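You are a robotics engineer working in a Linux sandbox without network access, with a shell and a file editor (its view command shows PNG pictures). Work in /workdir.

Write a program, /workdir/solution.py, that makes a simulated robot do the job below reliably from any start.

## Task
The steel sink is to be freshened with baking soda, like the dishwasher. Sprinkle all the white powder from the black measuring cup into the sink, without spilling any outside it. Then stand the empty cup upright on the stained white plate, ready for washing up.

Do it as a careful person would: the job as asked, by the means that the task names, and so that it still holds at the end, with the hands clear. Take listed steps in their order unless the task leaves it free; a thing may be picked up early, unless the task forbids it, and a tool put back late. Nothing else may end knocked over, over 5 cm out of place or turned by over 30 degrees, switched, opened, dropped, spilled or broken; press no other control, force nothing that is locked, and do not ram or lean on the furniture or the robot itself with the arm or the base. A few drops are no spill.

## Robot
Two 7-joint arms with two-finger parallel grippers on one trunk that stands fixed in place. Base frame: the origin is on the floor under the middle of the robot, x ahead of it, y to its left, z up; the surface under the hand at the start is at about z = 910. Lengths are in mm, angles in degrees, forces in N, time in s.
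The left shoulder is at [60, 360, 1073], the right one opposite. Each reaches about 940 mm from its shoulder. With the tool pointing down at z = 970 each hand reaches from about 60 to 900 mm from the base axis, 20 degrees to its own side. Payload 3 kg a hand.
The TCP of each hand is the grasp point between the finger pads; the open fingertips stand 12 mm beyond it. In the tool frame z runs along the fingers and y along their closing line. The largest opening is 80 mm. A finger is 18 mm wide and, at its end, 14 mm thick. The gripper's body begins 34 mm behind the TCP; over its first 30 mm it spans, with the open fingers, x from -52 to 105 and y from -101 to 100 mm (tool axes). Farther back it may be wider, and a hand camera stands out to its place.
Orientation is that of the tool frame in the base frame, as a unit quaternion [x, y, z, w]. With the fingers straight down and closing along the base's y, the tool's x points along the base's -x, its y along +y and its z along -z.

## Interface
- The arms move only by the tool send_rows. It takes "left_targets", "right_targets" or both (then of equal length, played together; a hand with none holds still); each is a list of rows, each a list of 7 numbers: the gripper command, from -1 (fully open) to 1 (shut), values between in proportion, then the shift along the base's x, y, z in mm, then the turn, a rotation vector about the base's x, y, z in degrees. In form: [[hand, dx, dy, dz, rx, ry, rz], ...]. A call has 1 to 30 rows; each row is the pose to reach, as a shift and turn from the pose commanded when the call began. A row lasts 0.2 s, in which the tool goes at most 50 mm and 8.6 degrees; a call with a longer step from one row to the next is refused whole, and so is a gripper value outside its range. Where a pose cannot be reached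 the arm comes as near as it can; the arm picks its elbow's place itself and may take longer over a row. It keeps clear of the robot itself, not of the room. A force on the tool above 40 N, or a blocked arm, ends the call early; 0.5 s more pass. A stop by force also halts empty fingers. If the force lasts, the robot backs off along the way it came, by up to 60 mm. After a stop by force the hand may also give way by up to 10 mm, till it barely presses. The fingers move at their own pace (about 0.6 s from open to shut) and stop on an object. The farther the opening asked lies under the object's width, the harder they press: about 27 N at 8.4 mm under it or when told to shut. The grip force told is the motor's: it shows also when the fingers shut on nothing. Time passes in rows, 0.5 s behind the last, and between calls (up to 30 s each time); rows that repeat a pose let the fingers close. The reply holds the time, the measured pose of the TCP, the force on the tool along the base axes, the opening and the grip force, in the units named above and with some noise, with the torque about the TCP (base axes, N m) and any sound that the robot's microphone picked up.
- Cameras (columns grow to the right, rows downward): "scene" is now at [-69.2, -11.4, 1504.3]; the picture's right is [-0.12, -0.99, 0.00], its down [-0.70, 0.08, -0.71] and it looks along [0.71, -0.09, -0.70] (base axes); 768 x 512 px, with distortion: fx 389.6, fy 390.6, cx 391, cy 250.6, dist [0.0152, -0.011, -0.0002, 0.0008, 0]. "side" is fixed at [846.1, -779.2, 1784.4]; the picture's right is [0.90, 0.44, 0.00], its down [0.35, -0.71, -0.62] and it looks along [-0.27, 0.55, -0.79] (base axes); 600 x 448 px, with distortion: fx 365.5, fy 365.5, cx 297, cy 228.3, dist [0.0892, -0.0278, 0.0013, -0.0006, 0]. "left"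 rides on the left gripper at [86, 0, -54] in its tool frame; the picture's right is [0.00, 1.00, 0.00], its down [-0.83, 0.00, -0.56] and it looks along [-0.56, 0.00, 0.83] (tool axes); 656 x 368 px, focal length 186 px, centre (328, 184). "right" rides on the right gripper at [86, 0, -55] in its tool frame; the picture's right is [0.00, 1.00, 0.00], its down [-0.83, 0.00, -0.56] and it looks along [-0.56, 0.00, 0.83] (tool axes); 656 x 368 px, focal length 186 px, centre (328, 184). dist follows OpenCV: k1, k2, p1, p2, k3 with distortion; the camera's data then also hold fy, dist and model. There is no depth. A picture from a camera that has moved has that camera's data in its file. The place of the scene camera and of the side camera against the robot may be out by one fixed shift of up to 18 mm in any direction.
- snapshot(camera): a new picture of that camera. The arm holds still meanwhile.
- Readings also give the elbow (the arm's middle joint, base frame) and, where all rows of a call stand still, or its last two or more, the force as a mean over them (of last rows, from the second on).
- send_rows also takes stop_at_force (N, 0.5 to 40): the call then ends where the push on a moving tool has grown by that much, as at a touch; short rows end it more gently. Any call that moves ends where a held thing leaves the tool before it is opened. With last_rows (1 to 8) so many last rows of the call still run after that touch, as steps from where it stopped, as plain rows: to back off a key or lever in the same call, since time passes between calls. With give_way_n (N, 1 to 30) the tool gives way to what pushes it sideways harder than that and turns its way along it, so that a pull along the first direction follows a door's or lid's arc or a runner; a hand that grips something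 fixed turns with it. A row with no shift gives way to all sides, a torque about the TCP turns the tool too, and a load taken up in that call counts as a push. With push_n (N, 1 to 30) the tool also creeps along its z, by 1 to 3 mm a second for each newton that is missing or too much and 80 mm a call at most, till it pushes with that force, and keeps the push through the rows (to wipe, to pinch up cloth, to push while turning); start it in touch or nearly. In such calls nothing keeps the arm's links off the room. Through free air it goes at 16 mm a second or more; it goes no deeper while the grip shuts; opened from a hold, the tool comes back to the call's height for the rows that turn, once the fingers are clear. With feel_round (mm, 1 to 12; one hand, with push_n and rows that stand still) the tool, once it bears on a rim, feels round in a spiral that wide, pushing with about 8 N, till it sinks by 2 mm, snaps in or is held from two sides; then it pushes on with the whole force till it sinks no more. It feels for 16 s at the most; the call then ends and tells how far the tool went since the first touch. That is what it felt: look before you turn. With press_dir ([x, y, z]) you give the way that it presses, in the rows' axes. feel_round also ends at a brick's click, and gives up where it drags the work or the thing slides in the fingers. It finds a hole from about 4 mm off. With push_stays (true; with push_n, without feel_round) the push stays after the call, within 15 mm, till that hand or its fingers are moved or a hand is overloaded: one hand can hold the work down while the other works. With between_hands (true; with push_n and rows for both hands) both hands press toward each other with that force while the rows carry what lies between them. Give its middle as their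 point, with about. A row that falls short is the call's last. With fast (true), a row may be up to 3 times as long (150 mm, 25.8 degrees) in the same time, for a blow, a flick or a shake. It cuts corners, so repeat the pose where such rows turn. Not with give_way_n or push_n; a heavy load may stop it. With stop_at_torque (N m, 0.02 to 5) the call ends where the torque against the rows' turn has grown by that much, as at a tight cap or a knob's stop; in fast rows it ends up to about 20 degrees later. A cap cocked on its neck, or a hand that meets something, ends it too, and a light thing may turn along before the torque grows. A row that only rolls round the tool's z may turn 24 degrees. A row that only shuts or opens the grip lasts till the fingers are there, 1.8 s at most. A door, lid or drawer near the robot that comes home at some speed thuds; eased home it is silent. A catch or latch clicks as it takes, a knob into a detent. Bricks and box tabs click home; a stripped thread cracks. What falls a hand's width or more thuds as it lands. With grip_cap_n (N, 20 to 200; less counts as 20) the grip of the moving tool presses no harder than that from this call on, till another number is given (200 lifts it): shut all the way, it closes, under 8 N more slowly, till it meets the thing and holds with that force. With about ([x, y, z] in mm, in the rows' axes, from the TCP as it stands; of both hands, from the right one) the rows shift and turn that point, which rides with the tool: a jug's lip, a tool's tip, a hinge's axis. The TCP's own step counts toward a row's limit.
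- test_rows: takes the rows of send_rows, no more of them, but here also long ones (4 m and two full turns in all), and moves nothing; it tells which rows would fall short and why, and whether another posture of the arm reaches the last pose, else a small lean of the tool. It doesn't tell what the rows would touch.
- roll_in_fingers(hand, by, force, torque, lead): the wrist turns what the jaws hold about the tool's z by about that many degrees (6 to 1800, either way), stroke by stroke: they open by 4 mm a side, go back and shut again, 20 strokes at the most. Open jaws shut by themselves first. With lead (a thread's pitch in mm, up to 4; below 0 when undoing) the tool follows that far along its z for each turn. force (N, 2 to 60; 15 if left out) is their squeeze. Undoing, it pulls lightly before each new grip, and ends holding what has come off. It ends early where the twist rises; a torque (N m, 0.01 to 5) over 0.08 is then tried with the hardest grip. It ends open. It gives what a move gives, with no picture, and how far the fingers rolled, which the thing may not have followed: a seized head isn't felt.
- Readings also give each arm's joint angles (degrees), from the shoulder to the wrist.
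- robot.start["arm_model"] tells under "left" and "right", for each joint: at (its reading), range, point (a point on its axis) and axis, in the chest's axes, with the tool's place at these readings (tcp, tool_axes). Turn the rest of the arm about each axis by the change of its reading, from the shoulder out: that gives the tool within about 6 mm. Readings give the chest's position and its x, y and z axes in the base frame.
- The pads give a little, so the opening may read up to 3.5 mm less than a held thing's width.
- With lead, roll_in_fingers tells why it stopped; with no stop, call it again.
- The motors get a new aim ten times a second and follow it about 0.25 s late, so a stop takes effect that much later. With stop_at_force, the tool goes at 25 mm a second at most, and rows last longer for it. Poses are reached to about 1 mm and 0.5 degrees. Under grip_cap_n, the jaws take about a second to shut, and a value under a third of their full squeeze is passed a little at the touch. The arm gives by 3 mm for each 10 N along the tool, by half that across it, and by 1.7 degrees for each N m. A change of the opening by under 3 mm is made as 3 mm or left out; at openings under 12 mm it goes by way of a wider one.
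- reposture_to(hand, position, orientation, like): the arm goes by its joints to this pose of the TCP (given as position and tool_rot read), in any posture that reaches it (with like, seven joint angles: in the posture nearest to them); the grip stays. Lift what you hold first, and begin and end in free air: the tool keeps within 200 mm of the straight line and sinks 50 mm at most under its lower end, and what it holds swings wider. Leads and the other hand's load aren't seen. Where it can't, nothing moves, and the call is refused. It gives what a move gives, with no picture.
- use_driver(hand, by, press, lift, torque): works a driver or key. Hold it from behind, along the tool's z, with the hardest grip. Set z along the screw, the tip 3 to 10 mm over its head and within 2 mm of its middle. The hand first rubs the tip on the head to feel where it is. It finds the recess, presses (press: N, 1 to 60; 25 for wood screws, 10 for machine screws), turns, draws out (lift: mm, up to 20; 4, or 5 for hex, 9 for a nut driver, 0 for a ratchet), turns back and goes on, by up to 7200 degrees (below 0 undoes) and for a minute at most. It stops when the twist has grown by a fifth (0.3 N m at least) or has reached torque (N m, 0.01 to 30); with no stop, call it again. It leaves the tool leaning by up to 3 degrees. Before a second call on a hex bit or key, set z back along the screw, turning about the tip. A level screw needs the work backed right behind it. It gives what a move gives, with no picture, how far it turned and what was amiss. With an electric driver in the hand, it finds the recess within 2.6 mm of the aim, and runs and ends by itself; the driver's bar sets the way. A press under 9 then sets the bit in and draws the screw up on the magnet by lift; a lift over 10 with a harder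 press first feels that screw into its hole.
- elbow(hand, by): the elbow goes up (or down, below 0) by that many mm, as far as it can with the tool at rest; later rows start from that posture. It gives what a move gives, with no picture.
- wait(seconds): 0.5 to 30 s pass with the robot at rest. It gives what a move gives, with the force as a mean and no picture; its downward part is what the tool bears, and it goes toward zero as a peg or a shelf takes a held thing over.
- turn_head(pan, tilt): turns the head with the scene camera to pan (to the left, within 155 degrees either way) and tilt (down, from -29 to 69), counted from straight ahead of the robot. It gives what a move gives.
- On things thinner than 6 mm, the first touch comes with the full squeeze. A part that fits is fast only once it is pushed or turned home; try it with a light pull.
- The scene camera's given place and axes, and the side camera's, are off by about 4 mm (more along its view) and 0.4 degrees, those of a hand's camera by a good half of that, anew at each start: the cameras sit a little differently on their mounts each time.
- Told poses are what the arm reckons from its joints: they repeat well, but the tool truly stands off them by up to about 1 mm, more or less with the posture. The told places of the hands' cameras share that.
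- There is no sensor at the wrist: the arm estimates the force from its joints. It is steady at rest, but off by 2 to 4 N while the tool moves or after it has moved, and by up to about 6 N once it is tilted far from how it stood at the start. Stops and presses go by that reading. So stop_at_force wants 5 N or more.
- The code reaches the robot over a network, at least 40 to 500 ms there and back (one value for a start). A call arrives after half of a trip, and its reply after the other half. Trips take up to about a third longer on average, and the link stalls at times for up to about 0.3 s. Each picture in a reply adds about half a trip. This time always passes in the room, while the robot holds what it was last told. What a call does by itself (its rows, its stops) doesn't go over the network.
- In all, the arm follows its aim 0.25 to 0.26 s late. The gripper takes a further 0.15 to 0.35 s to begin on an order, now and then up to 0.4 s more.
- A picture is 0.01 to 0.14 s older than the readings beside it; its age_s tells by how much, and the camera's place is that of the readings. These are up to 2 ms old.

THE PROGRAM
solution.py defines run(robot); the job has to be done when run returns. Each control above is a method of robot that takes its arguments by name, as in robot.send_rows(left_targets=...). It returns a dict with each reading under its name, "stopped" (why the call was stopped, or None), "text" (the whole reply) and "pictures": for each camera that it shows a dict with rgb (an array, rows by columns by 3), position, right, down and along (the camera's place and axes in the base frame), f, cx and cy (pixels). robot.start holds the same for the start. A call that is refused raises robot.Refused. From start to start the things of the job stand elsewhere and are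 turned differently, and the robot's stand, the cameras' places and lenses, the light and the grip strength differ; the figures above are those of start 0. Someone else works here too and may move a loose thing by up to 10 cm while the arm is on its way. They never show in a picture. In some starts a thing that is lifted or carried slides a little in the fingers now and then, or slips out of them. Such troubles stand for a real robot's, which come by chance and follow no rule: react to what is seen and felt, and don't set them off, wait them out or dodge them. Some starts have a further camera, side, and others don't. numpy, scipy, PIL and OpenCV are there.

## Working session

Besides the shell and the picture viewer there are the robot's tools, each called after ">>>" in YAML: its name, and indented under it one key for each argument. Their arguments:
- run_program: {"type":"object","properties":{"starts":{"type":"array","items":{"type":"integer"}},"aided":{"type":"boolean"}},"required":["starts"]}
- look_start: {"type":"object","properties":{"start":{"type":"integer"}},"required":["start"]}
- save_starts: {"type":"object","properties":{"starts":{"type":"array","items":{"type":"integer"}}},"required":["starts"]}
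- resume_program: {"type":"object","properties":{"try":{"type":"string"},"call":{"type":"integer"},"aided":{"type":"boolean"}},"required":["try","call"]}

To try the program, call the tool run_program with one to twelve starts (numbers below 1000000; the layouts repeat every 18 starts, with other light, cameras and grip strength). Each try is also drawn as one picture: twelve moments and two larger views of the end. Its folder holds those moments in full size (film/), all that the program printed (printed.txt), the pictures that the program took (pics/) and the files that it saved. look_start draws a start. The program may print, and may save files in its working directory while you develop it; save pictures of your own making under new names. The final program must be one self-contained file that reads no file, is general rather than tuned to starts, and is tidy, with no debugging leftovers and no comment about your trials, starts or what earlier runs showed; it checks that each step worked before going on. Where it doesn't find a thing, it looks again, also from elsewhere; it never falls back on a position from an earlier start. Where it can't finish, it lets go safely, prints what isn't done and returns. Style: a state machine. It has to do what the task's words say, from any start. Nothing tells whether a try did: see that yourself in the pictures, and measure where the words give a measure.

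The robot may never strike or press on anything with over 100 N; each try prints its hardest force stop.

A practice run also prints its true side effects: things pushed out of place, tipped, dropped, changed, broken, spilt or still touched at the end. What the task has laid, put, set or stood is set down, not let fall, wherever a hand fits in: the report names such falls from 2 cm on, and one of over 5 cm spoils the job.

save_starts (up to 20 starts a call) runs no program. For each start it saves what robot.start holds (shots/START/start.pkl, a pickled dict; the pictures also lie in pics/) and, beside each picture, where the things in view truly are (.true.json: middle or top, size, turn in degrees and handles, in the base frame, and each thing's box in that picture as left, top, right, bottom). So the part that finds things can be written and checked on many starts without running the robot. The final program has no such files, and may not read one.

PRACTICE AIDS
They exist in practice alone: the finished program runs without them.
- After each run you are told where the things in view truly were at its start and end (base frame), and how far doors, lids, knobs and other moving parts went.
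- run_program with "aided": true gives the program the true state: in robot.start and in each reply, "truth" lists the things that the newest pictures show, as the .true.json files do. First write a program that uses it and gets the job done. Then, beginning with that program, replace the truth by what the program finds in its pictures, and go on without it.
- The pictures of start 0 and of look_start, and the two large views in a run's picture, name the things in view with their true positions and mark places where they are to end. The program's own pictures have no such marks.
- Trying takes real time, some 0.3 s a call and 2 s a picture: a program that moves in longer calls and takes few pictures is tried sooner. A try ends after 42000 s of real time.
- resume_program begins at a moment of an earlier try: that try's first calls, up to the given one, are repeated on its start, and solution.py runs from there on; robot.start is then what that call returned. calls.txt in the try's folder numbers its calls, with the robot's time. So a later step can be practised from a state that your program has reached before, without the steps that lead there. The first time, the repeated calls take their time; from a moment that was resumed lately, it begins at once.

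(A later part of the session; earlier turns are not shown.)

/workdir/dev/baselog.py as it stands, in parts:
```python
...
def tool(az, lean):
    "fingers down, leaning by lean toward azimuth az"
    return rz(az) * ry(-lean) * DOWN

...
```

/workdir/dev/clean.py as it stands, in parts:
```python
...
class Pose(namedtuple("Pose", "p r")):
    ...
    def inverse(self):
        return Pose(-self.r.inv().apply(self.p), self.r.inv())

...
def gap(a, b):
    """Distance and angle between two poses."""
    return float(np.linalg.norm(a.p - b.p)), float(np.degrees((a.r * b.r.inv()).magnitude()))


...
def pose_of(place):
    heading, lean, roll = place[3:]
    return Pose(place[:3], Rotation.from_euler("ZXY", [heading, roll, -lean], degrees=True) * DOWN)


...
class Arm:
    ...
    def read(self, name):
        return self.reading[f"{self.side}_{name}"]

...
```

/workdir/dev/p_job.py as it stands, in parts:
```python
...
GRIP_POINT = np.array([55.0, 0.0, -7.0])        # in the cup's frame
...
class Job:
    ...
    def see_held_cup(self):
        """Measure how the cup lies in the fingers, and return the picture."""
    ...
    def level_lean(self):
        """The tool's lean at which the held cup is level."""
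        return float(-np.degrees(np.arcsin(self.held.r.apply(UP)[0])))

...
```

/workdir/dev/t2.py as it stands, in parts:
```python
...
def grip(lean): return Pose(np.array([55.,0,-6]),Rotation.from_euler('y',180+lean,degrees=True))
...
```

```bash
cd /workdir/dev && cat p_head.py && cat p_job.py
```

```text
"""Tip the powder from the measuring cup into the sink, then stand the cup on the plate.

Lengths are in mm and angles in degrees.  The right hand does the job, holding the cup by
its handle with the hand camera looking into it.
"""
import itertools
from collections import namedtuple
from operator import itemgetter

import cv2
import numpy as np
from scipy.spatial.transform import Rotation

# The things of the job.  The cup's frame lies in the middle of its rim, x along the handle.
COUNTER_Z = 910.0
CUP_RADIUS, CUP_FOOT_RADIUS, CUP_HEIGHT, HANDLE_END = 40.5, 34.0, 55.0, 98.0
PLATE_RADIUS, PLATE_HEIGHT, PLATE_FLOOR = 99.0, 20.0, 6.0
SINK_FRONT, SINK_BACK, SINK_SIDE = -226.0, 280.0, 268.0    # flange, from the bowl's middle
BOWL_LENGTH, BOWL_WIDTH = 376.0, 462.0
UP = np.array([0.0, 0.0, 1.0])


# ---------------------------------------------------------------------------- geometry

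class Pose(namedtuple("Pose", "p r")):
    """A place and an orientation."""

    def __matmul__(self, other):
        return Pose(self.p + self.r.apply(other.p), self.r * other.r)

    def inverse(self):
        return Pose(-self.r.inv().apply(self.p), self.r.inv())

    def shifted(self, shift):
        return Pose(self.p + shift, self.r)

    def apply(self, points):
        return self.p + self.r.apply(points)

    @property
    def heading(self):
        return bearing(self.r.apply([1, 0, 0]))

    @property
    def tilt(self):
        return float(np.degrees(np.arccos(np.clip(self.r.apply(UP)[2], -1, 1))))


def pose(x=0.0, y=0.0, z=0.0, heading=0.0, pitch=0.0):
    """Pitch raises the x axis."""
    return Pose(np.array([x, y, z], float), Rotation.from_euler("yz", [-pitch, heading], degrees=True))


def bearing(vector):
    return float(np.degrees(np.arctan2(vector[1], vector[0])))


def direction(angle):
    return np.array([np.cos(np.radians(angle)), np.sin(np.radians(angle)), 0.0])


def wrap(angle, lowest=-180.0):
    return (angle - lowest) % 360.0 + lowest


def gap(a, b):
    """Distance and angle between two poses."""
    return float(np.linalg.norm(a.p - b.p)), float(np.degrees((a.r * b.r.inv()).magnitude()))


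def level_distance(a, b):
    return float(np.linalg.norm((a - b)[:2]))


# --------------------------------------------------------------------------------- job

Grip = namedtuple("Grip", "flip lean roll")     # unflipped, the camera is over the cup
POURING_GRIP = Grip(0, 20, 0)                   # leaning toward the handle's end
FETCHING_GRIPS = [Grip(flip, lean, roll)
                  for roll in (0, 12, -12, 24, -24)
                  for flip, lean in ((0, 0), (1, 0), (0, 20), (1, 15), (1, -15), (0, -12), (0, 35), (1, 28), (1, -22))]
GRIP_POINT = np.array([55.0, 0.0, -7.0])        # in the cup's frame
FOOT = np.array([0.0, 0.0, -CUP_HEIGHT])
LIP = np.array([-CUP_RADIUS, 0.0, 0.0])
CARRY_HEIGHT, CARRY_HEIGHT_AT_PLATE = 30.0, 45.0
TRAVEL_Z = 1130.0
SINK_HEADING = 160.0

# The cup's lip from the middle of the bowl (x, y, z), the handle's heading and the cup's tilt.
# The powder runs from about 70 degrees on; the hand stays in front of the tap.
OVER_BOWL = [(-60, -190, 85, 160, 0), (-85, -160, 75, 145, 35), (-95, -125, 75, 115, 68)]
SPRINKLING = [(-95, -85, 100, 101, 105), (-95, -45, 150, 97, 140)]
SHAKING = (-95, -45, 170, 97, 148)

SEARCH_AREAS = {"cup": ((640, -200), (300, 500)),           # middle and half sizes
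                "plate": ((600, -300), (270, 450)),
                "sink": ((700, 150), (300, 500))}
NEARBY = (136, 136)
SURVEY_STANCES = [stance((520, -120, 1300)), stance((520, -330, 1280), 0, -10), stance((480, 0, 1330), 30)]


def grasp_stance(cup, grip):
    """The stance for this grip on the cup's handle, or None if the arm cannot take it and lift."""
    turn = Rotation.from_euler("XYZ", [grip.roll, 180 + grip.lean, 180 * grip.flip], degrees=True)
    tool = cup @ Pose(GRIP_POINT, turn)
    place = stance_of(tool, bearing(tool.p - SHOULDER) + 45)
    return place if comfortable(place) and comfortable(raised(place, 45)) else None


class Job:
    """The state machine: each state is a method that returns the next state, or None at the end."""

    MOST_STATES, MOST_TROUBLES, MOST_REGRIPS = 60, 14, 4

    def __init__(self, robot):
        self.robot = robot
        self.arm = Arm(robot, "right")
        self.sink = self.plate = self.cup = None    # poses, as last seen
        self.grip = None
        self.held = None                            # the cup's pose in the tool's frame
        self.failed_grips = set()
        self.emptied = self.standing = self.set_on_plate = False
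        self.troubles = self.regrips = 0

    def run(self):
        state = self.clear_left_arm
        for _ in range(self.MOST_STATES):
            try:
                state = state()
            except (Trouble, self.robot.Refused) as trouble:
                print(f"{state.__name__}: {trouble}")
                self.troubles += 1
                if self.troubles > self.MOST_TROUBLES:
                    break
                if isinstance(trouble, CupLost):
                    self.cup = self.held_cup()
                state = self.recover
            if state is None:
                break
        self.withdraw()
        if not self.emptied:
            print("Not done: the powder is not all in the sink.")
        if not self.standing:
            print("Not done: the cup does not stand on the plate.")
        if self.emptied and self.standing:
            print("Done: the powder is in the sink and the empty cup stands on the plate.")

    # ---- states

    def clear_left_arm(self):
        left = Arm(self.robot, "left")
        left.move(stance((400, left.stance[1], 1300)), stance((300, 560, 1300)), step=48)
        self.arm.take(left.reading)
        return self.survey

    def survey(self):
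        """Find the cup, the plate and the sink, from one place after another."""
        found = {}
        for place, camera in itertools.product(SURVEY_STANCES, ("right", "scene")):
            self.travel(place)
            picture = self.arm.look(camera)
            for name, finder in (("cup", find_cup), ("plate", find_plate), ("sink", find_sink)):
                if name not in found:
                    score, where = finder(picture, *SEARCH_AREAS[name])
                    if score > MATCH[name]:
                        found[name] = where
                if name == "cup" and name in found:
                    picture.hide(found[name])
            if len(found) == len(SEARCH_AREAS):
                self.sink, self.plate, self.cup = found["sink"], found["plate"], found["cup"]
                return self.inspect
        print("Not found:", ", ".join(sorted(SEARCH_AREAS.keys() - found.keys())))
        return None

    def inspect(self):
        """Look at the cup from close above, and decide what is left to do."""
        offset = (self.cup.p - SHOULDER) * [1, 1, 0]
        above = SHOULDER + offset * min(1.0, 730 / np.linalg.norm(offset))
        heading = np.clip(self.arm.stance[3], bearing(offset) - 30, bearing(offset) + 130)
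        self.travel(stance((above[0], above[1], TRAVEL_Z), heading))
        picture = self.arm.look()
        if not self.see_cup(picture):
            return self.survey
        plate_seen = self.see_plate(picture)
        if self.set_on_plate and level_distance(self.cup.p, self.plate.p) < 30 and self.cup.tilt < 6:
            if not plate_seen:
                return self.survey
            self.standing = True
            return None
        return self.grasp

    def grasp(self):
        self.set_on_plate = False
        choices = [(grip, grasp_stance(self.cup, grip)) for grip in [POURING_GRIP] + FETCHING_GRIPS
                   if grip not in self.failed_grips]
        self.grip, place = next((choice for choice in choices if choice[1] is not None), (None, None))
        if place is None:
            print("The cup's handle is out of reach.")
            return None
        self.failed_grips.add(self.grip)
        self.arm.fingers = AJAR
        self.travel(raised(place, 45))
        for _ in range(2):
            planned = self.cup
            if not self.see_cup(self.arm.look(), MATCH["same cup"]) or max(gap(self.cup, planned)) > 12:
                self.failed_grips.clear()
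                raise Trouble("the cup is not where it was")
            place = stance_of(self.cup @ planned.inverse() @ pose_of(place), place[3])
            if self.arm.stance[2] < place[2] + 30:
                break
            self.arm.move(raised(place, 20), step=10)
        self.arm.move(raised(place, 18), step=10)
        if self.arm.feel_down(self.arm.stance[2] - place[2], 8) and self.arm.stance[2] > place[2] + 3:
            raise Trouble("the fingers met something on their way to the handle")
        self.arm.set_fingers(SHUT)
        if not HANDLE_WIDTH[0] < self.arm.read("gripper_width") < HANDLE_WIDTH[1]:
            self.arm.set_fingers(AJAR)
            raise Trouble("the fingers did not close on the handle")
        self.arm.holding = True
        self.failed_grips.clear()
        self.held = pose_of(place).inverse() @ self.cup
        return self.lift

    def lift(self):
        goal = self.plate.p if self.emptied and self.grip == POURING_GRIP else self.free_spot()
        self.arm.move(raised(self.arm.stance, self.carry_height(goal) - self.foot_height()), step=10)
        if self.grip != POURING_GRIP:
            return self.turn_cup
        if self.grip_has_slid() and level_distance(self.cup.p, self.plate.p) > PLATE_RADIUS + CUP_RADIUS:
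            return self.regrip
        return self.carry_to_plate if self.emptied else self.carry_to_sink

    def turn_cup(self):
        """Bring the cup where, and turn it so that, its handle can be taken for pouring."""
        headings = (130, 190) if self.grip.flip == 0 else (-10, 0)
        self.carry(self.free_spot(), float(np.clip(self.arm.stance[3], *headings)))
        self.set_down(COUNTER_Z)
        return self.inspect

    def regrip(self):
        self.regrips += 1
        self.set_down(COUNTER_Z)
        return self.inspect

    def carry_to_sink(self):
        self.carry(self.free_spot(), SINK_HEADING)
        return self.regrip if self.grip_has_slid() else self.pour

    def pour(self):
        """Tip the cup over the bowl, moving it along with a light shake, until it looks empty."""
        for stage in OVER_BOWL:
            self.arm.move(self.pouring_stance(stage), step=28, turn=5)
            self.see_held_cup()
            self.arm.raise_elbow()
        for start, end in zip(OVER_BOWL[-1:] + SPRINKLING, SPRINKLING):
            self.shake(np.linspace(start, end, 17)[1:], 5)
            picture = self.see_held_cup()
            self.arm.raise_elbow()
        for _ in range(4):
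            self.emptied = powder_share(picture, self.cup) < 0.002
            if self.emptied:
                break
            self.arm.move(self.pouring_stance(SHAKING), step=20, turn=4)
            self.shake([SHAKING] * 12, 14)
            picture = self.see_held_cup()
        return self.leave_sink

    def leave_sink(self):
        """Right the cup over the bowl, then bring it back over the counter."""
        stages = [stage for stage in OVER_BOWL + SPRINKLING if stage[4] < self.held_cup().tilt - 10]
        self.arm.move(*(self.pouring_stance(stage) for stage in stages[::-1]), self.pouring_stance(OVER_BOWL[0]), step=35)
        picture = self.see_held_cup()
        self.emptied = self.emptied and powder_share(picture, self.cup) < 0.05
        self.carry(self.free_spot(), SINK_HEADING)
        if not self.emptied:
            raise Trouble("there is still powder in the cup")
        return self.regrip if self.grip_has_slid() else self.carry_to_plate

    def carry_to_plate(self):
        """Stop short of the plate to see where it is now, then go over its middle."""
        heading = float(np.interp(self.plate.p[0] - self.sink.p[0], [-150, 20], [110, 160]))
        away = bearing(self.free_spot() - self.plate.p)
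        for distance in (150, 195):
            spot = self.plate.p + distance * direction(away)
            sideways = (h for h in np.arange(away + 90, heading, -10)
                        if comfortable(self.carrying_stance(spot, h, CARRY_HEIGHT_AT_PLATE)))
            self.carry(spot, next(sideways, heading), CARRY_HEIGHT_AT_PLATE)
            if self.see_plate(self.see_held_cup()):
                self.carry(self.plate.p, heading, CARRY_HEIGHT_AT_PLATE)
                return self.stand_on_plate
        self.carry(self.free_spot(), heading, CARRY_HEIGHT_AT_PLATE)
        self.set_down(COUNTER_Z)
        return self.survey

    def stand_on_plate(self):
        self.see_held_cup()
        self.arm.move(self.carrying_stance(self.plate.p, self.arm.stance[3], PLATE_HEIGHT + 5), step=10)
        picture = self.see_held_cup()
        picture.hide(self.cup)
        score, plate = max(plate_rims(picture, self.plate.p, NEARBY), key=first)
        if score < MATCH["rim"] or level_distance(plate.p, self.cup.p) > 20:
            self.arm.move(raised(self.arm.stance, CARRY_HEIGHT_AT_PLATE - self.foot_height()), step=10)
            raise Trouble("the plate is not where it was")
        self.plate = plate
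        self.arm.move(self.carrying_stance(plate.p, self.arm.stance[3], PLATE_HEIGHT + 5), step=10)
        self.set_down(COUNTER_Z + PLATE_FLOOR)
        self.set_on_plate = True
        return self.inspect

    def recover(self):
        """Go on from a step that did not work, by what the hand holds now."""
        if not self.arm.holding:
            self.rise()
            self.arm.set_fingers(AJAR)
            return self.survey if self.cup is None else self.inspect
        if self.grip != POURING_GRIP:
            return self.regrip
        if self.over_sink():
            return self.leave_sink
        return self.carry_to_plate if self.emptied else self.carry_to_sink

    def withdraw(self):
        """Leave the hand empty and clear of everything."""
        try:
            if self.arm.holding:
                if self.over_sink():
                    self.arm.move(self.pouring_stance(OVER_BOWL[0]), step=25)
                self.carry(self.free_spot(), self.arm.stance[3], CARRY_HEIGHT_AT_PLATE)
                self.set_down(COUNTER_Z)
            self.rise()
        except (Trouble, self.robot.Refused) as trouble:
            print(f"withdraw: {trouble}")

    # ---- seeing

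    def see_cup(self, picture, least=MATCH["cup"]):
        """Find the free cup near where it was."""
        score, cup = find_cup(picture, self.cup.p, NEARBY)
        if level_distance(cup.p, self.plate.p) < PLATE_RADIUS + CUP_FOOT_RADIUS:
            score, cup = find_cup(picture, cup.p, (16, 16), COUNTER_Z + PLATE_FLOOR)
        if score > least:
            self.cup = cup
        return score > least

    def see_plate(self, picture):
        """Find the plate near where it was."""
        picture.hide(self.cup)
        score, plate = find_plate(picture, self.plate.p, NEARBY)
        if score > MATCH["plate"]:
            self.plate = plate
        return score > MATCH["plate"]

    def see_held_cup(self):
        """Measure how the cup lies in the fingers, and return the picture."""
        picture = self.arm.look()
        score, cup = find_held_cup(picture, self.held_cup(), self.arm.pose.p)
        if score > MATCH["held"]:
            self.held = self.arm.pose.inverse() @ cup
        else:
            self.arm.rest(0.5)
        self.cup = self.held_cup()
        return picture

    def held_cup(self):
        return self.arm.pose @ self.held

    def grip_has_slid(self):
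        """Whether the handle has crept so far toward the fingertips that a fresh grip is due."""
        self.see_held_cup()
        tool = self.held.inverse()
        slide = tool.p - GRIP_POINT
        swing = abs(self.level_lean() + self.grip.lean)
        return self.regrips < self.MOST_REGRIPS and (slide[2] > 7 or slide[0] > 18 or swing > 16)

    def level_lean(self):
        """The tool's lean at which the held cup is level."""
        return float(-np.degrees(np.arcsin(self.held.r.apply(UP)[0])))

    def foot_height(self):
        cup = self.held_cup()
        return cup.apply(FOOT)[2] - CUP_FOOT_RADIUS * np.sin(np.radians(cup.tilt)) - COUNTER_Z

    def over_sink(self):
        return self.sink.inverse().apply(self.held_cup().p)[1] > -SINK_SIDE

    def free_spot(self):
        """A place on the counter beside the sink, clear of the plate."""
        spots = [self.sink.apply([x, -SINK_SIDE - 72, 0]) for x in (-150, -210, -80, -10)]
        return max(spots, key=lambda spot: min(level_distance(spot, self.plate.p), 175))

    # ---- moving

    def rise(self):
        """Lift the empty hand to the height at which it travels, drawing in as needed."""
        place = self.arm.stance
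        if place[2] < TRAVEL_Z - 10:
            clear = raised(place, min(45, TRAVEL_Z - place[2]))
            self.arm.move(clear, self.drawn_in(clear), step=25)

    @staticmethod
    def drawn_in(place):
        """A stance at travelling height, over the given one or as near as the arm's reach allows."""
        above = raised(place, max(0.0, TRAVEL_Z - place[2]))
        inward = -direction(bearing(place[:3] - SHOULDER))
        choices = [above + stance(d * inward) for d in range(0, 160, 10)]
        return next(filter(comfortable, choices), above)

    def travel(self, place):
        """Bring the empty hand to a stance over the top of the things on the counter."""
        if max(gap(self.arm.pose, pose_of(place))) < 3:
            return
        self.rise()
        start, over = self.arm.stance, self.drawn_in(place)
        way = [self.drawn_in(between) for between in np.linspace(start, over, 5)[1:-1]]
        self.arm.move(*way, over, place)

    def placing_stance(self, point, goal, heading, lean, roll=0.0):
        """The stance that brings a point of the held cup to a goal."""
        offset = (pose_of(stance(np.zeros(3), heading, lean, roll)) @ self.held).apply(point)
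        return stance(goal - offset, heading, lean, roll)

    def carrying_stance(self, spot, heading, height):
        lean, roll = (self.level_lean(), 0.0) if self.grip == POURING_GRIP else self.arm.stance[4:]
        return self.placing_stance(FOOT, np.array([spot[0], spot[1], COUNTER_Z + height]), heading, lean, roll)

    def pouring_stance(self, stage):
        *lip, heading, tilt = stage
        place = self.placing_stance(LIP, self.sink.apply(lip), heading + self.sink.heading, tilt + self.level_lean())
        wrist_z = place[2] + HAND_LENGTH * np.cos(np.radians(place[4]))
        return raised(place, max(0.0, COUNTER_Z + 110 - wrist_z))

    def carry_height(self, spot):
        way = np.linspace(self.held_cup().p, spot, 20)
        near_plate = min(level_distance(point, self.plate.p) for point in way) < PLATE_RADIUS + CUP_RADIUS + 20
        return CARRY_HEIGHT_AT_PLATE if near_plate else CARRY_HEIGHT

    def carry(self, spot, heading, height=None):
        """Carry the cup low and level; most of a turn waits until the cup is well on its way."""
        height = height or self.carry_height(spot)
        if self.foot_height() < height - 8:
            self.arm.move(raised(self.arm.stance, height - self.foot_height()), step=10)
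        start, start_heading = self.held_cup().apply(FOOT), self.arm.stance[3]
        shares = np.linspace(0, 1, 9)[1:]
        self.arm.move(*(self.carrying_stance(start + (spot - start) * share * (2 - share),
                                             start_heading + (heading - start_heading) * share, height)
                        for share in shares), step=35)

    def shake(self, stages, width):
        """Go through the pouring stages one a row, swaying the cup from side to side."""
        sways = [0, 1, -1] + [1, -1] * len(stages)
        places = [self.pouring_stance(stage) + stance(width * sway * direction(stage[3] + 90))
                  for stage, sway in zip(stages, sways)]
        end = self.pouring_stance(stages[-1])
        self.arm.move(*places, end, end, end, step=45, turn=5.5)

    def set_down(self, floor):
        """Lower the cup until it is felt to stand, let go and lift the hand away."""
        height = floor - COUNTER_Z
        self.arm.move(self.carrying_stance(self.held_cup().apply(FOOT), self.arm.stance[3], height + 12), step=8)
        for _ in range(3):
            touched = self.arm.feel_down(max(4.0, self.foot_height() - height + 7), 6)
            if touched and self.foot_height() < height + 4:
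                break
        self.cup = self.held_cup()
        self.arm.set_fingers(AJAR)
        self.rise()


def run(robot):
    Job(robot).run()
```

```bash
cd /workdir/dev && cat p_arm.py && cat dbg.py build.sh sm.py
```

```text
# --------------------------------------------------------------------------------- arm
# A stance is a pose of the tool as [x, y, z, heading, lean, roll].  With the last three at 0
# the fingers point down and the camera is on the robot's side.  Lean swings the fingers toward
# the heading, roll sideways.  The heading is not wrapped: it tells how the wrist is wound.

DOWN = Rotation.from_quat([0, 1, 0, 0])
SHOULDER = np.array([60.0, -360.0, 1073.0])
UPPER_ARM, FOREARM, FOREARM_BEND, WRIST_OFFSET, HAND_LENGTH = 326.6, 392.8, 12.1, 88.0, 207.0
OPEN, AJAR, SHUT = -1.0, -0.45, 1.0
HANDLE_WIDTH = (17.0, 27.0)


class Trouble(Exception):
    """A step that did not work."""


class CupLost(Trouble):
    """The cup has left the fingers."""


def stance(point, heading=0.0, lean=0.0, roll=0.0):
    return np.array([*point, heading, lean, roll], float)


def raised(place, height):
    return place + stance(height * UP)


def pose_of(place):
    heading, lean, roll = place[3:]
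    return Pose(place[:3], Rotation.from_euler("ZXY", [heading, roll, -lean], degrees=True) * DOWN)


def stance_of(tool, near_heading):
    heading, roll, pitch = (tool.r * DOWN.inv()).as_euler("ZXY", degrees=True)
    return stance(tool.p, wrap(heading, near_heading - 180), -pitch, roll)


def comfortable(place):
    """Whether the right arm takes this stance elbow up, short of its reach and its wrist's stops."""
    x_axis, y_axis, z_axis = pose_of(place).r.as_matrix().T
    hand_end = place[:3] - HAND_LENGTH * z_axis - SHOULDER
    forearm = direction(bearing(hand_end))
    for _ in range(3):
        outward = forearm - (forearm @ z_axis) * z_axis
        wrist = hand_end - WRIST_OFFSET * outward / np.linalg.norm(outward)
        span = np.linalg.norm(wrist)
        at_wrist = np.arccos(np.clip((span ** 2 + FOREARM ** 2 - UPPER_ARM ** 2) / (2 * span * FOREARM), -1, 1))
        slope = np.arcsin(wrist[2] / span) - at_wrist - np.radians(FOREARM_BEND)
        forearm = np.cos(slope) * direction(bearing(wrist)) + np.sin(slope) * UP
    twist = wrap(bearing([-outward @ x_axis, outward @ y_axis]), bearing(wrist) - place[3] - 180)
    bend = np.degrees(np.arccos(forearm @ z_axis))
    return 230 < span < 705 and -195 < twist < 105 and bend > 12


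class Arm:
    """Moves of one hand, each checked against the readings."""

    def __init__(self, robot, side):
        self.robot, self.side = robot, side
        self.reading = robot.start
        self.fingers, self.holding, self.heading = OPEN, False, 0.0

    def read(self, name):
        return self.reading[f"{self.side}_{name}"]

    @property
    def pose(self):
        return Pose(np.array(self.read("position"), float), Rotation.from_quat(self.read("tool_rot")))

    @property
    def stance(self):
        return stance_of(self.pose, self.heading)

    def take(self, reading):
        self.reading = reading
        if self.holding and self.read("gripper_width") < HANDLE_WIDTH[0] / 2:
            self.holding = False
            raise CupLost("the cup slipped out of the fingers")

    def send(self, places, **options):
        start = self.pose
        rows = [[self.fingers, *(goal.p - start.p), *(goal.r * start.r.inv()).as_rotvec(degrees=True)]
                for goal in map(pose_of, places)]
        reading = self.robot.send_rows(**{f"{self.side}_targets": np.array(rows).tolist()}, **options)
        self.heading = (self.heading + places[-1][3]) / 2
        self.take(reading)
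        self.heading = self.stance[3]
        return reading["stopped"]

    def move(self, *places, step=40.0, turn=7.0):
        """Go through the stances, by at most step mm and turn degrees a row."""
        path = [self.stance]
        for place in places:
            way = place - path[-1]
            count = max(np.linalg.norm(way[:3]) / step, np.linalg.norm(way[3:]) / turn, 1)
            path += list(np.linspace(path[-1], place, int(np.ceil(count)) + 1)[1:])
        rows_a_call = min(30, int(165 / turn))
        for part in np.array_split(np.array(path[1:]), int(np.ceil((len(path) - 1) / rows_a_call))):
            stopped = self.send(part)
            if stopped:
                self.rest(0.5)
                raise Trouble(stopped)
            distance, angle = gap(self.pose, pose_of(part[-1]))
            if distance > 12 or angle > 5:
                raise Trouble(f"the hand fell short of its aim by {distance:.0f} mm and {angle:.0f} degrees")

    def feel_down(self, depth, force):
        """Go straight down; True if the hand met something on the way."""
        start = self.stance
        rows = [raised(start, -d) for d in np.linspace(0, depth, int(np.ceil(depth / 4)) + 1)[1:]]
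        return bool(self.send(rows, stop_at_force=force))

    def set_fingers(self, command):
        self.fingers, self.holding = command, False
        self.take(self.robot.send_rows(**{f"{self.side}_targets": [[command, 0, 0, 0, 0, 0, 0]] * 5}))

    def rest(self, seconds):
        self.take(self.robot.wait(seconds=seconds))

    def raise_elbow(self):
        """Bring the elbow back on top when it has swung aside."""
        if abs(self.read("joint angles")[2]) > 25:
            self.take(self.robot.elbow(hand=self.side, by=200))

    def look(self, camera=None):
        camera = camera or self.side
        return Picture(self.robot.snapshot(camera=camera)["pictures"][camera])



# ===== DEV ONLY =====
import pickle as _pk, builtins as _bi
_LOG = open('log.txt', 'w'); _K = {}; _SH = []
def _log(*a): _LOG.write(' '.join(map(str, a)) + '\n'); _LOG.flush()
def print(*a): _log('!!', *a); _bi.print(*a)
_JOB = [None]
def _true_cup():
    t = _K.get('measuring cup')
    if not t: return ''
    j = _JOB[0]; h = np.array(t['handles'][0], float); c = np.array(t['centre'], float)
    s = ' TRUE c%s yaw%d t%d' % (c.astype(int).tolist(), t['yaw'], t['tilt'])
    if j.arm.holding: s += ' inhand %s' % j.arm.pose.inverse().apply(h).round().astype(int).tolist()
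    return s
class _R:
    def __init__(s, r): s._r = r; s.start = r.start; s.Refused = r.Refused; s._u(r.start)
    def _u(s, rep):
        for t in rep.get('truth', []) or []:
            o = _K.get(t['name'])
            if o and t['name'] != 'measuring cup' and np.linalg.norm(np.subtract(o['centre'], t['centre'])) > 2: _log('!! TRUE MOVE', t['name'], o['centre'], t['centre'])
            _K[t['name']] = t
    def __getattr__(s, n):
        def call(**k):
            rep = getattr(s._r, n)(**k); s._u(rep)
            if n == 'snapshot':
                j = _JOB[0]
                _SH.append(dict(tag=_ST[0], cam=rep['pictures'][k['camera']], name=k['camera'], truth=dict(_K), p=j.arm.pose.p, q=j.arm.pose.r.as_quat(), holding=j.arm.holding))
                _log('  shot', len(_SH) - 1, k['camera'], _true_cup())
            elif 'right_position' in rep:
                snd = [l for l in rep['text'].split('\n') if 'sound' in l or 'hear' in l or 'thud' in l]
                _log('  %s t%.1f' % (n, rep['time_s']), np.round(rep['right_position']).astype(int).tolist(), 'j', np.round(rep['right_joint angles']).astype(int).tolist(), 'ez', int(rep['right_elbow'][2]), 'F', rep['right_contact_force'], 'w', rep['right_gripper_width'], rep['right_grasp_force'], (rep['stopped'] or '')[:70], *snd)
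            return rep
        return call
_ST = ['']
def _wrap_state(n):
    f = getattr(Job, n)
    def g(self):
        _JOB[0] = self; _ST[0] = n; _log('STATE', n, self.grip if n == 'lift' else ''); return f(self)
    g.__name__ = n; setattr(Job, n, g)
_src = list(Job.__dict__)
for _n in _src[_src.index('clear_left_arm'):_src.index('withdraw') + 1]: _wrap_state(_n)
def _wrap_find(n):
    f = globals()[n]
    def g(*a, **k):
        r = f(*a, **k)
        if isinstance(r, tuple):
            x = ''
            if n == 'find_held_cup':
                t = (_JOB[0].arm.pose.inverse() @ r[1]); x = 'inhand %s' % t.apply([75.5, 0, -3]).round().astype(int).tolist()
            _log('   ', n, '%.2f' % r[0], r[1].p.round().astype(int).tolist(), 'h%.0f t%.0f' % (r[1].heading, r[1].tilt), x)
        else: _log('   ', n, '%.4f' % r)
        return r
    globals()[n] = g
for _n in ('find_sink', 'find_plate', 'find_cup', 'find_held_cup', 'powder_share'): _wrap_find(_n)
_pr0 = plate_rims
def plate_rims(*a):
    r = _pr0(*a); b = max(r, key=first)
    if _ST[0] == 'stand_on_plate': _log('    ring %.2f' % b[0], b[1].p.round().astype(int).tolist(), _K.get('used side plate', {}).get('centre'))
    return r
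def run(robot):
    try:
        r = _R(robot)
        if 'prelude' in globals(): prelude(r)
        Job(r).run()
    finally: _pk.dump(_SH, open('shots.pkl', 'wb'))
cd /workdir/dev; cat p_head.py p_vision.py p_arm.py p_job.py > clean.py
if [ "$1" = clean ]; then cp clean.py ../solution.py; else cat clean.py dbg.py $2 > ../solution.py; fi
python3 -m py_compile ../solution.py; rm -rf ../__pycache__
import sys,re,glob
# compact summary of runs
for pat in sys.argv[1:]:
  for d in sorted(glob.glob(f'/workdir/runs/{pat}*'),key=lambda d:(d.split('/')[-1][:3],int(d.split('start')[-1]))):
    try: L=open(d+'/log.txt').read().split('\n')
    except: continue
    st=[l.split()[1] for l in L if l.startswith('STATE')]
    ab=dict(clear_left_arm='',survey='S',inspect='i',grasp='g',lift='l',turn_cup='T',regrip='R',carry_to_sink='c',pour='P',leave_sink='v',carry_to_plate='p',stand_on_plate='s',recover='!',withdraw='.')
    f=lambda n:[float(l.split()[1]) for l in L if l.strip().startswith(n+' ')]
    mn=lambda n:'%.2f'%min(f(n)) if f(n) else '-'
    ez=[int(re.search(r'ez (\d+)',l).group(1)) for l in L if ' ez ' in l]
    g=[float(l.split(' w ')[1].split()[1]) for l in L if ' w ' in l and ' ez ' in l]
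    ih=[eval(re.search(r'inhand (\[.*\])',l).group(1)) for l in L if 'find_held_cup' in l]
    print(d.split('/')[-1],''.join(ab.get(s,'<'+s+'>') for s in st),'held',mn('find_held_cup'),'cup',mn('find_cup'),'ring',mn('ring'),'pw',f('powder_share'),'ez',min(ez),'grip',int(max(g)),'ihz',(min(x[2] for x in ih),max(x[2] for x in ih)) if ih else '')
    for l in L:
        if 'TRUE MOVE' in l: print('     ',l)
```

```bash
cd /workdir/dev && cat p_vision.py
```

```text
# ------------------------------------------------------------------------------ vision

Outline = namedtuple("Outline", "points normals drops contrast signed least_seen")
first = itemgetter(0)


def circle(radius, angles=range(0, 360, 6)):
    return radius * np.array([direction(angle) for angle in angles])


def ring(radius, angles, taper=0.0, height=0.0):
    """The rim of a round thing, with the way from each point down its wall."""
    normals = circle(1.0, angles)
    return radius * normals, normals, -taper * normals - height * UP


def edge(start, end, normal, count):
    return np.linspace(start, end, count), np.tile(np.array(normal, float), (count, 1)), np.zeros((count, 3))


def outline(parts, contrast, signed=True, least_seen=0.7):
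    """Edge points with outward normals.

    A signed outline is darker inside than outside; of any other, each short stretch may be either.
    """
    return Outline(*(np.vstack(column) for column in zip(*parts)), contrast, signed, least_seen)


RIM_EDGE = ring(CUP_RADIUS, range(24, 337, 8), CUP_RADIUS - CUP_FOOT_RADIUS, CUP_HEIGHT)
HANDLE_EDGES = [edge((47, s * 11.4, -1.5), (90, s * 9.8, -1.5), (0, s, 0), 12) for s in (-1, 1)]
HANDLE_EDGES.append(edge((HANDLE_END, -3, -1.5), (HANDLE_END, 3, -1.5), (1, 0, 0), 5))
RIM = outline([RIM_EDGE], 1.0)
CUP = outline([RIM_EDGE] + HANDLE_EDGES, 1.0)
PLATE = outline([ring(PLATE_RADIUS, range(0, 360, 4))], 0.08, signed=False, least_seen=0.45)
SINK = outline([edge((SINK_FRONT, -240, 0), (SINK_FRONT, 240, 0), (-1, 0, 0), 40),
                edge((SINK_BACK, -240, 0), (SINK_BACK, -70, 0), (1, 0, 0), 10),
                edge((-BOWL_LENGTH / 2, -180, 0), (-BOWL_LENGTH / 2, 180, 0), (-1, 0, 0), 20)]
               + [edge((-200, s * SINK_SIDE, 0), (250, s * SINK_SIDE, 0), (0, s, 0), 30) for s in (-1, 1)]
               + [edge((-140, s * BOWL_WIDTH / 2, 0), (130, s * BOWL_WIDTH / 2, 0), (0, s, 0), 15) for s in (-1, 1)],
               0.25)

# The least scores that count as a find.
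MATCH = {"sink": 0.3, "plate": 0.45, "rim": 0.5, "cup": 0.36, "same cup": 0.25, "held": 0.4}


class Picture:
    """A camera picture, in which outlines of known things are sought."""

    def __init__(self, camera):
        self.camera = camera
        self.rgb = cv2.GaussianBlur(np.asarray(camera["rgb"], np.float32), (0, 0), 0.7)
        self.shade = np.log(self.rgb.mean(axis=2) + 12.0)

    def project(self, points):
        c = self.camera
        local = (points - np.asarray(c["position"])) @ np.array([c["right"], c["down"], c["along"]]).T
        depth = np.where(local[..., 2] > 5.0, local[..., 2], np.nan)
        x, y = local[..., 0] / depth, local[..., 1] / depth
        if c.get("dist") is not None:
            k1, k2, p1, p2, k3 = c["dist"]
            rr = np.where(x * x + y * y < 2.5, x * x + y * y, np.nan)
            radial = 1 + rr * (k1 + rr * (k2 + rr * k3))
            x, y = (x * radial + 2 * p1 * x * y + p2 * (rr + 2 * x * x),
                    y * radial + 2 * p2 * x * y + p1 * (rr + 2 * y * y))
        return c["cx"] - 0.5 + c["f"] * x, c["cy"] - 0.5 + c.get("fy", c["f"]) * y

    def sample(self, image, points):
        """The image at a grid of points in the room; NaN where they are out of view."""
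        u, v = (np.nan_to_num(a, nan=-9.0).clip(-9, 9999).astype(np.float32) for a in self.project(points))
        return cv2.remap(image, u, v, cv2.INTER_LINEAR, borderValue=(np.nan,) * 4)

    def hide(self, cup):
        """Leave out the part of the picture that the cup and fingers on its handle cover."""
        body = np.vstack([circle(CUP_RADIUS + 3), circle(CUP_FOOT_RADIUS + 3) - CUP_HEIGHT * UP])
        handle = np.array([[x, y, 0] for x in (38, HANDLE_END + 3) for y in (-20, 20)])
        for points in (body, handle):
            corners = np.nan_to_num(np.column_stack(self.project(cup.apply(points)))).astype(np.int32)
            for image in (self.shade, self.rgb):
                cv2.fillConvexPoly(image, cv2.convexHull(corners), (np.nan,) * 3)

    def scores(self, shape, places, turns, probe):
        """How well the outline shows, from 0 to 1, at each of many poses."""
        eyes = np.einsum("nij,ni->nj", turns, self.camera["position"] - places)
        walls = np.cross(shape.drops, np.cross(UP, shape.normals))
        wall_shows = eyes @ walls.T > np.sum(shape.points * walls, axis=1)
        points = shape.points + wall_shows[..., None] * shape.drops
        inner, outer = (
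            self.sample(self.shade, (points + side * shape.normals) @ turns.transpose(0, 2, 1) + places[:, None])
            for side in (-probe, probe))
        seen = np.isfinite(outer - inner)
        step = np.nan_to_num(np.tanh((outer - inner) / shape.contrast))
        step = np.maximum(step, -0.1) if shape.signed else np.abs(cv2.blur(step, (7, 1)))
        return step.sum(axis=1) / np.maximum(seen.sum(axis=1), shape.least_seen * seen.shape[1])

    def rank(self, shape, guess, ranges, probe):
        """Poses round a guess, best first.  Ranges give offsets along and about its axes."""
        axes = ("x", "y", "z", "roll", "pitch", "yaw")
        offsets = np.array(list(itertools.product(*(ranges.get(axis, [0.0]) for axis in axes))))
        places = guess.apply(offsets[:, :3])
        turns = guess.r * Rotation.from_euler("xyz", offsets[:, 3:], degrees=True)
        matrices = turns.as_matrix()
        scores = np.concatenate([self.scores(shape, places[i:i + 4000], matrices[i:i + 4000], probe)
                                 for i in range(0, len(places), 4000)])
        return ((float(scores[i]), Pose(places[i], turns[int(i)])) for i in np.argsort(-scores))

    def fit(self, shape, guess, steps, probe, rounds=5):
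        """Score and pose of the best match near a guess, by ever finer steps."""
        for n in range(rounds):
            ranges = {axis: np.arange(-2, 3) * step * 0.6 ** n for axis, step in steps.items()}
            score, guess = next(self.rank(shape, guess, ranges, max(probe, max(steps.values()) * 0.6 ** n)))
        return score, guess

    def peaks(self, shape, centre, reach, step, count):
        """The best matches on a level patch round a centre, well apart from each other."""
        ranges = {axis: np.arange(-half, half + 1, step) for axis, half in zip("xy", reach)}
        found = []
        for _, place in itertools.islice(self.rank(shape, pose(*centre), ranges, step), 600):
            if all(level_distance(place.p, other.p) > 3 * step for other in found):
                found.append(place)
                if len(found) == count:
                    break
        return found

    def pixel_size(self, point):
        return float(np.linalg.norm(point - self.camera["position"]) / self.camera["f"])


def find_sink(picture, centre, reach):
    """Score and pose of the middle of the bowl, at the counter's height."""
    fits = [picture.fit(SINK, guess, {"x": 6, "y": 6, "yaw": 1.5}, 4.0)
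            for guess in picture.peaks(SINK, (*centre[:2], COUNTER_Z), reach, 10, 3)]
    return max(fits, key=first)


def plate_likeness(picture, plate):
    """1 for a disc that is white with red stains, less for anything else."""
    spots = np.array([circle(radius) for radius in range(10, 91, 5)]) - 8 * UP
    colours = np.log(picture.sample(picture.rgb, spots + plate.p).reshape(-1, 3) + 12.0)
    red, green, blue = colours[np.isfinite(colours).all(axis=1)].T
    if len(red) < 100:
        return 0.0
    redness = red - green - np.percentile(red - green, 25)
    yellowness = green - blue - np.median((green - blue)[redness < 0.04])
    stained = (redness > 0.09) & (np.abs(yellowness) < 0.4 * redness)
    foreign = (redness < -0.1) | (np.abs(yellowness) > 0.06 + 0.7 * np.abs(redness))
    return float(min(1.0, stained.mean() / 0.05) * np.clip(1.2 - foreign.mean() / 0.04, 0, 1))


def plate_rims(picture, centre, reach):
    """Scores and poses of the circles of a plate's size."""
    return [picture.fit(PLATE, guess, {"x": 2, "y": 2}, max(1.5, picture.pixel_size(guess.p)))
            for guess in picture.peaks(PLATE, (*centre[:2], COUNTER_Z + PLATE_HEIGHT), reach, 4, 12)]


def find_plate(picture, centre, reach):
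    """Score and pose of the middle of the stained plate's rim."""
    return max(((score * plate_likeness(picture, plate), plate) for score, plate in plate_rims(picture, centre, reach)),
               key=first)


def find_cup(picture, centre, reach, floor=COUNTER_Z):
    """Score and pose of the cup standing on a level floor."""
    fits = []
    for rim in picture.peaks(RIM, (*centre[:2], floor + CUP_HEIGHT), reach, 4, 8):
        around = {"x": [-4, 0, 4], "y": [-4, 0, 4], "yaw": np.arange(0, 360, 4)}
        guess = next(picture.rank(CUP, rim, around, 4.0))[1]
        fits.append(picture.fit(CUP, guess, {"x": 2, "y": 2, "z": 0.9, "yaw": 2}, max(1.5, picture.pixel_size(rim.p))))
    score, cup = max(fits, key=first)
    return score, pose(*cup.p[:2], floor + CUP_HEIGHT, cup.heading)


def find_held_cup(picture, guess, grip_point):
    """Score and pose of the cup in the fingers, between whose pads its handle may slide and swing."""
    slides = {"x": np.arange(-33, 16, 3), "z": np.arange(-27, 16, 3)}
    pivot = pose(*guess.inverse().apply(grip_point))
    fits = []
    for swing in range(-18, 37, 3):
        rough = next(picture.rank(CUP, guess @ pivot @ pose(pitch=swing) @ pivot.inverse(), slides, 3.0))[1]
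        score, cup = picture.fit(CUP, rough, {"x": 1.2, "y": 1.2, "z": 1.2, "yaw": 1.2}, 0.8, rounds=3)
        fits.append((score * (abs(cup.inverse().apply(grip_point)[2]) < 19), cup))
    return picture.fit(CUP, max(fits, key=first)[1], dict.fromkeys(("x", "y", "z", "pitch", "yaw"), 0.6), 0.8, rounds=3)


def powder_share(picture, cup):
    """The share of the cup's mouth in which something light shows."""
    across = np.arange(-38.0, 38.5, 0.5)
    x, y = np.meshgrid(across, across)
    grey = picture.rgb.mean(axis=2)
    mouth = picture.sample(grey, cup.apply(np.column_stack([x.ravel(), y.ravel(), 0 * x.ravel()])).reshape(*x.shape, 3))
    inside = mouth[np.hypot(x, y) < CUP_RADIUS - 3.5]
    return float(np.mean(inside > 0.3 * np.percentile(grey, 70)))
```

```bash
cd /workdir/dev && grep -v "^    find\|STATE" /workdir/runs/010_start8/log.txt | cut -c1-200 | sed -n 14,60p; grep find_held /workdir/runs/010_start8/log.txt
```

```text
  shot 4 right  TRUE c[634, -40, 967] yaw35 t0 inhand [-17, -1, -11]
  send_rows t26.5 [590, -4, 990] j [18, 31, 24, 88, -23, 80, -27] ez 1306 F [-0.6, 0.8, 1.3] w 0.0 21.2 stopped in row 8 (right hand): the held thing left the tool; the comma
!! carry_to_sink: the cup slipped out of the fingers
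  send_rows t28.4 [591, -5, 1130] j [20, 27, 25, 72, -21, 98, -32] ez 1318 F [-1.6, -0.6, 0.4] w 0.0 21.1 
  send_rows t30.8 [591, -5, 1130] j [20, 28, 25, 72, -21, 98, -32] ez 1318 F [-1.2, -0.5, 0.5] w 58.1 0.0 
  send_rows t32.5 [577, -57, 1130] j [7, 8, 25, 101, -4, 72, -42] ez 1376 F [1.4, 1.5, 3.0] w 58.1 0.2 
  shot 5 right  TRUE c[605, -23, 938] yaw61 t0
  send_rows t35.7 [616, 1, 1003] j [20, 38, 22, 73, -20, 90, -18] ez 1273 F [-1.1, -1.4, 1.7] w 58.1 0.0 
  shot 6 right  TRUE c[605, -23, 938] yaw61 t0
  send_rows t37.7 [617, 1, 977] j [20, 39, 21, 75, -21, 87, -18] ez 1269 F [0.9, 0.3, 0.2] w 58.1 0.0 
  shot 7 right  TRUE c[605, -23, 938] yaw61 t0
  send_rows t39.4 [618, 1, 976] j [20, 40, 21, 75, -21, 87, -18] ez 1268 F [1.0, 1.3, -0.3] w 58.1 0.1 
  send_rows t41.1 [619, 1, 959] j [20, 40, 21, 76, -21, 85, -17] ez 1263 F [0.6, -0.6, 0.6] w 58.1 0.1 
  send_rows t43.6 [618, 1, 958] j [20, 40, 21, 76, -21, 85, -17] ez 1263 F [0.0, 0.7, 0.2] w 23.0 27.2 
  send_rows t45.2 [619, 1, 989] j [20, 39, 21, 74, -20, 88, -18] ez 1270 F [0.0, 0.2, -3.3] w 23.0 27.1 
  shot 8 right  TRUE c[606, -24, 969] yaw60 t0 inhand [-15, -1, -10]
  send_rows t49.9 [497, -38, 988] j [6, 2, 33, 132, -27, 39, -101] ez 1386 F [1.7, -1.2, -2.2] w 23.0 26.4 
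  shot 9 right  TRUE c[520, -47, 965] yaw159 t8 inhand [-13, 0, -13]
  send_rows t52.8 [548, 126, 990] j [21, 30, 34, 97, -47, 58, -85] ez 1314 F [0.1, 0.9, -1.8] w 23.0 27.4 
  shot 10 right  TRUE c[571, 117, 967] yaw160 t9 inhand [-12, 0, -15]
  elbow t54.8 [547, 126, 989] j [29, 27, 24, 98, -42, 56, -87] ez 1319 F [0.1, -0.1, -1.5] w 23.0 26.9 
  send_rows t56.8 [542, 171, 1031] j [26, 36, 30, 77, -18, 71, -88] ez 1285 F [0.0, 0.2, 0.0] w 23.0 26.9 
  shot 11 right  TRUE c[553, 163, 1002] yaw145 t34 inhand [-12, 0, -17]
  elbow t59.0 [542, 170, 1032] j [36, 33, 15, 78, -8, 70, -93] ez 1292 F [0.1, 1.4, -0.8] w 23.0 27.0 
  send_rows t61.7 [583, 197, 1069] j [24, 38, 23, 74, 24, 63, -84] ez 1277 F [-1.0, 0.5, -0.3] w 22.9 26.6 
  shot 12 right  TRUE c[580, 203, 1037] yaw114 t69 inhand [-12, 0, -16]
  send_rows t66.4 [604, 179, 1104] j [3, 36, 42, 90, 66, 48, -111] ez 1291 F [0.7, 0.2, 2.2] w 0.0 19.2 stopped in row 17 (right hand): the held thing left the tool; the comm heard: thud
!! pour: the cup slipped out of the fingers
  send_rows t67.8 [603, 180, 1130] j [3, 34, 42, 89, 65, 49, -108] ez 1299 F [1.9, 0.4, 3.9] w 0.0 19.6 
  send_rows t69.9 [603, 179, 1130] j [3, 34, 42, 89, 65, 49, -108] ez 1299 F [1.9, 0.4, 3.9] w 58.5 0.1 
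  send_rows t73.2 [575, 157, 1130] j [37, 37, 14, 58, -8, 86, -52] ez 1279 F [0.5, 0.5, 0.6] w 58.5 0.0 
  shot 13 right  TRUE c[583, 238, 808] yaw148 t78
  send_rows t78.0 [520, -120, 1300] j [26, -5, 2, 91, 0, 94, 27] ez 1394 F [0.2, 0.7, 2.1] w 58.5 0.0 
  shot 14 right  TRUE c[583, 237, 808] yaw131 t76
  shot 15 scene  TRUE c[584, 236, 808] yaw130 t77
  send_rows t83.0 [520, -330, 1280] j [15, -9, -11, 96, -1, 103, 5] ez 1398 F [1.0, 0.3, 2.3] w 58.5 0.0 
  shot 16 right  TRUE c[584, 235, 808] yaw124 t77
  shot 17 scene  TRUE c[584, 236, 808] yaw122 t76
  send_rows t88.2 [480, 0, 1330] j [32, 4, 10, 74, -1, 102, 11] ez 1382 F [0.7, -0.1, 1.8] w 58.5 0.1 
  shot 18 right  TRUE c[584, 235, 808] yaw115 t77
  shot 19 scene  TRUE c[584, 234, 808] yaw115 t77
!! Not found: cup
!! Not done: the powder is not all in the sink.
!! Not done: the cup does not stand on the plate.
    find_held_cup 0.73 [611, -56, 995] h36 t2 inhand [-20, 0, -9]
    find_held_cup 0.71 [592, -47, 996] h61 t2 inhand [-18, 0, -9]
    find_held_cup 0.67 [549, -57, 989] h159 t6 inhand [-17, -2, -11]
    find_held_cup 0.61 [602, 108, 990] h160 t11 inhand [-12, -1, -18]
    find_held_cup 0.55 [585, 143, 1010] h146 t32 inhand [-15, -1, -16]
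    find_held_cup 0.57 [595, 172, 1021] h116 t67 inhand [-16, -1, -14]
```

```bash
cd /workdir/dev && python3 - <<'E'
s=open('p_job.py').read()
s=s.replace("GRIP_POINT = np.array([55.0, 0.0, -7.0])","GRIP_POINT = np.array([55.0, 0.0, -2.5])")
s=s.replace("""        self.held = pose_of(place).inverse() @ self.cup
        return self.lift
""","""        self.held = pose_of(place).inverse() @ self.cup
        self.see_held_cup()
        self.fresh_hold = self.held
        return self.lift
""")
s=s.replace("""        self.held = None                            # the cup's pose in the tool's frame
""","""        self.held = self.fresh_hold = None          # the cup's pose in the tool's frame: now, and as taken
""")
s=s.replace("""        tool = self.held.inverse()
        slide = tool.p - GRIP_POINT
        swing = abs(self.level_lean() + self.grip.lean)
        return self.regrips < self.MOST_REGRIPS and (slide[2] > 7 or slide[0] > 18 or swing > 16)
""","""        slide = self.held.inverse().p - self.fresh_hold.inverse().p
        swing = gap(self.held, self.fresh_hold)[1]
        return self.regrips < self.MOST_REGRIPS and (slide[2] > 6 or slide[0] > 18 or swing > 14)
""")
open('p_job.py','w').write(s)
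E
bash build.sh
```

```text
(no output)
```

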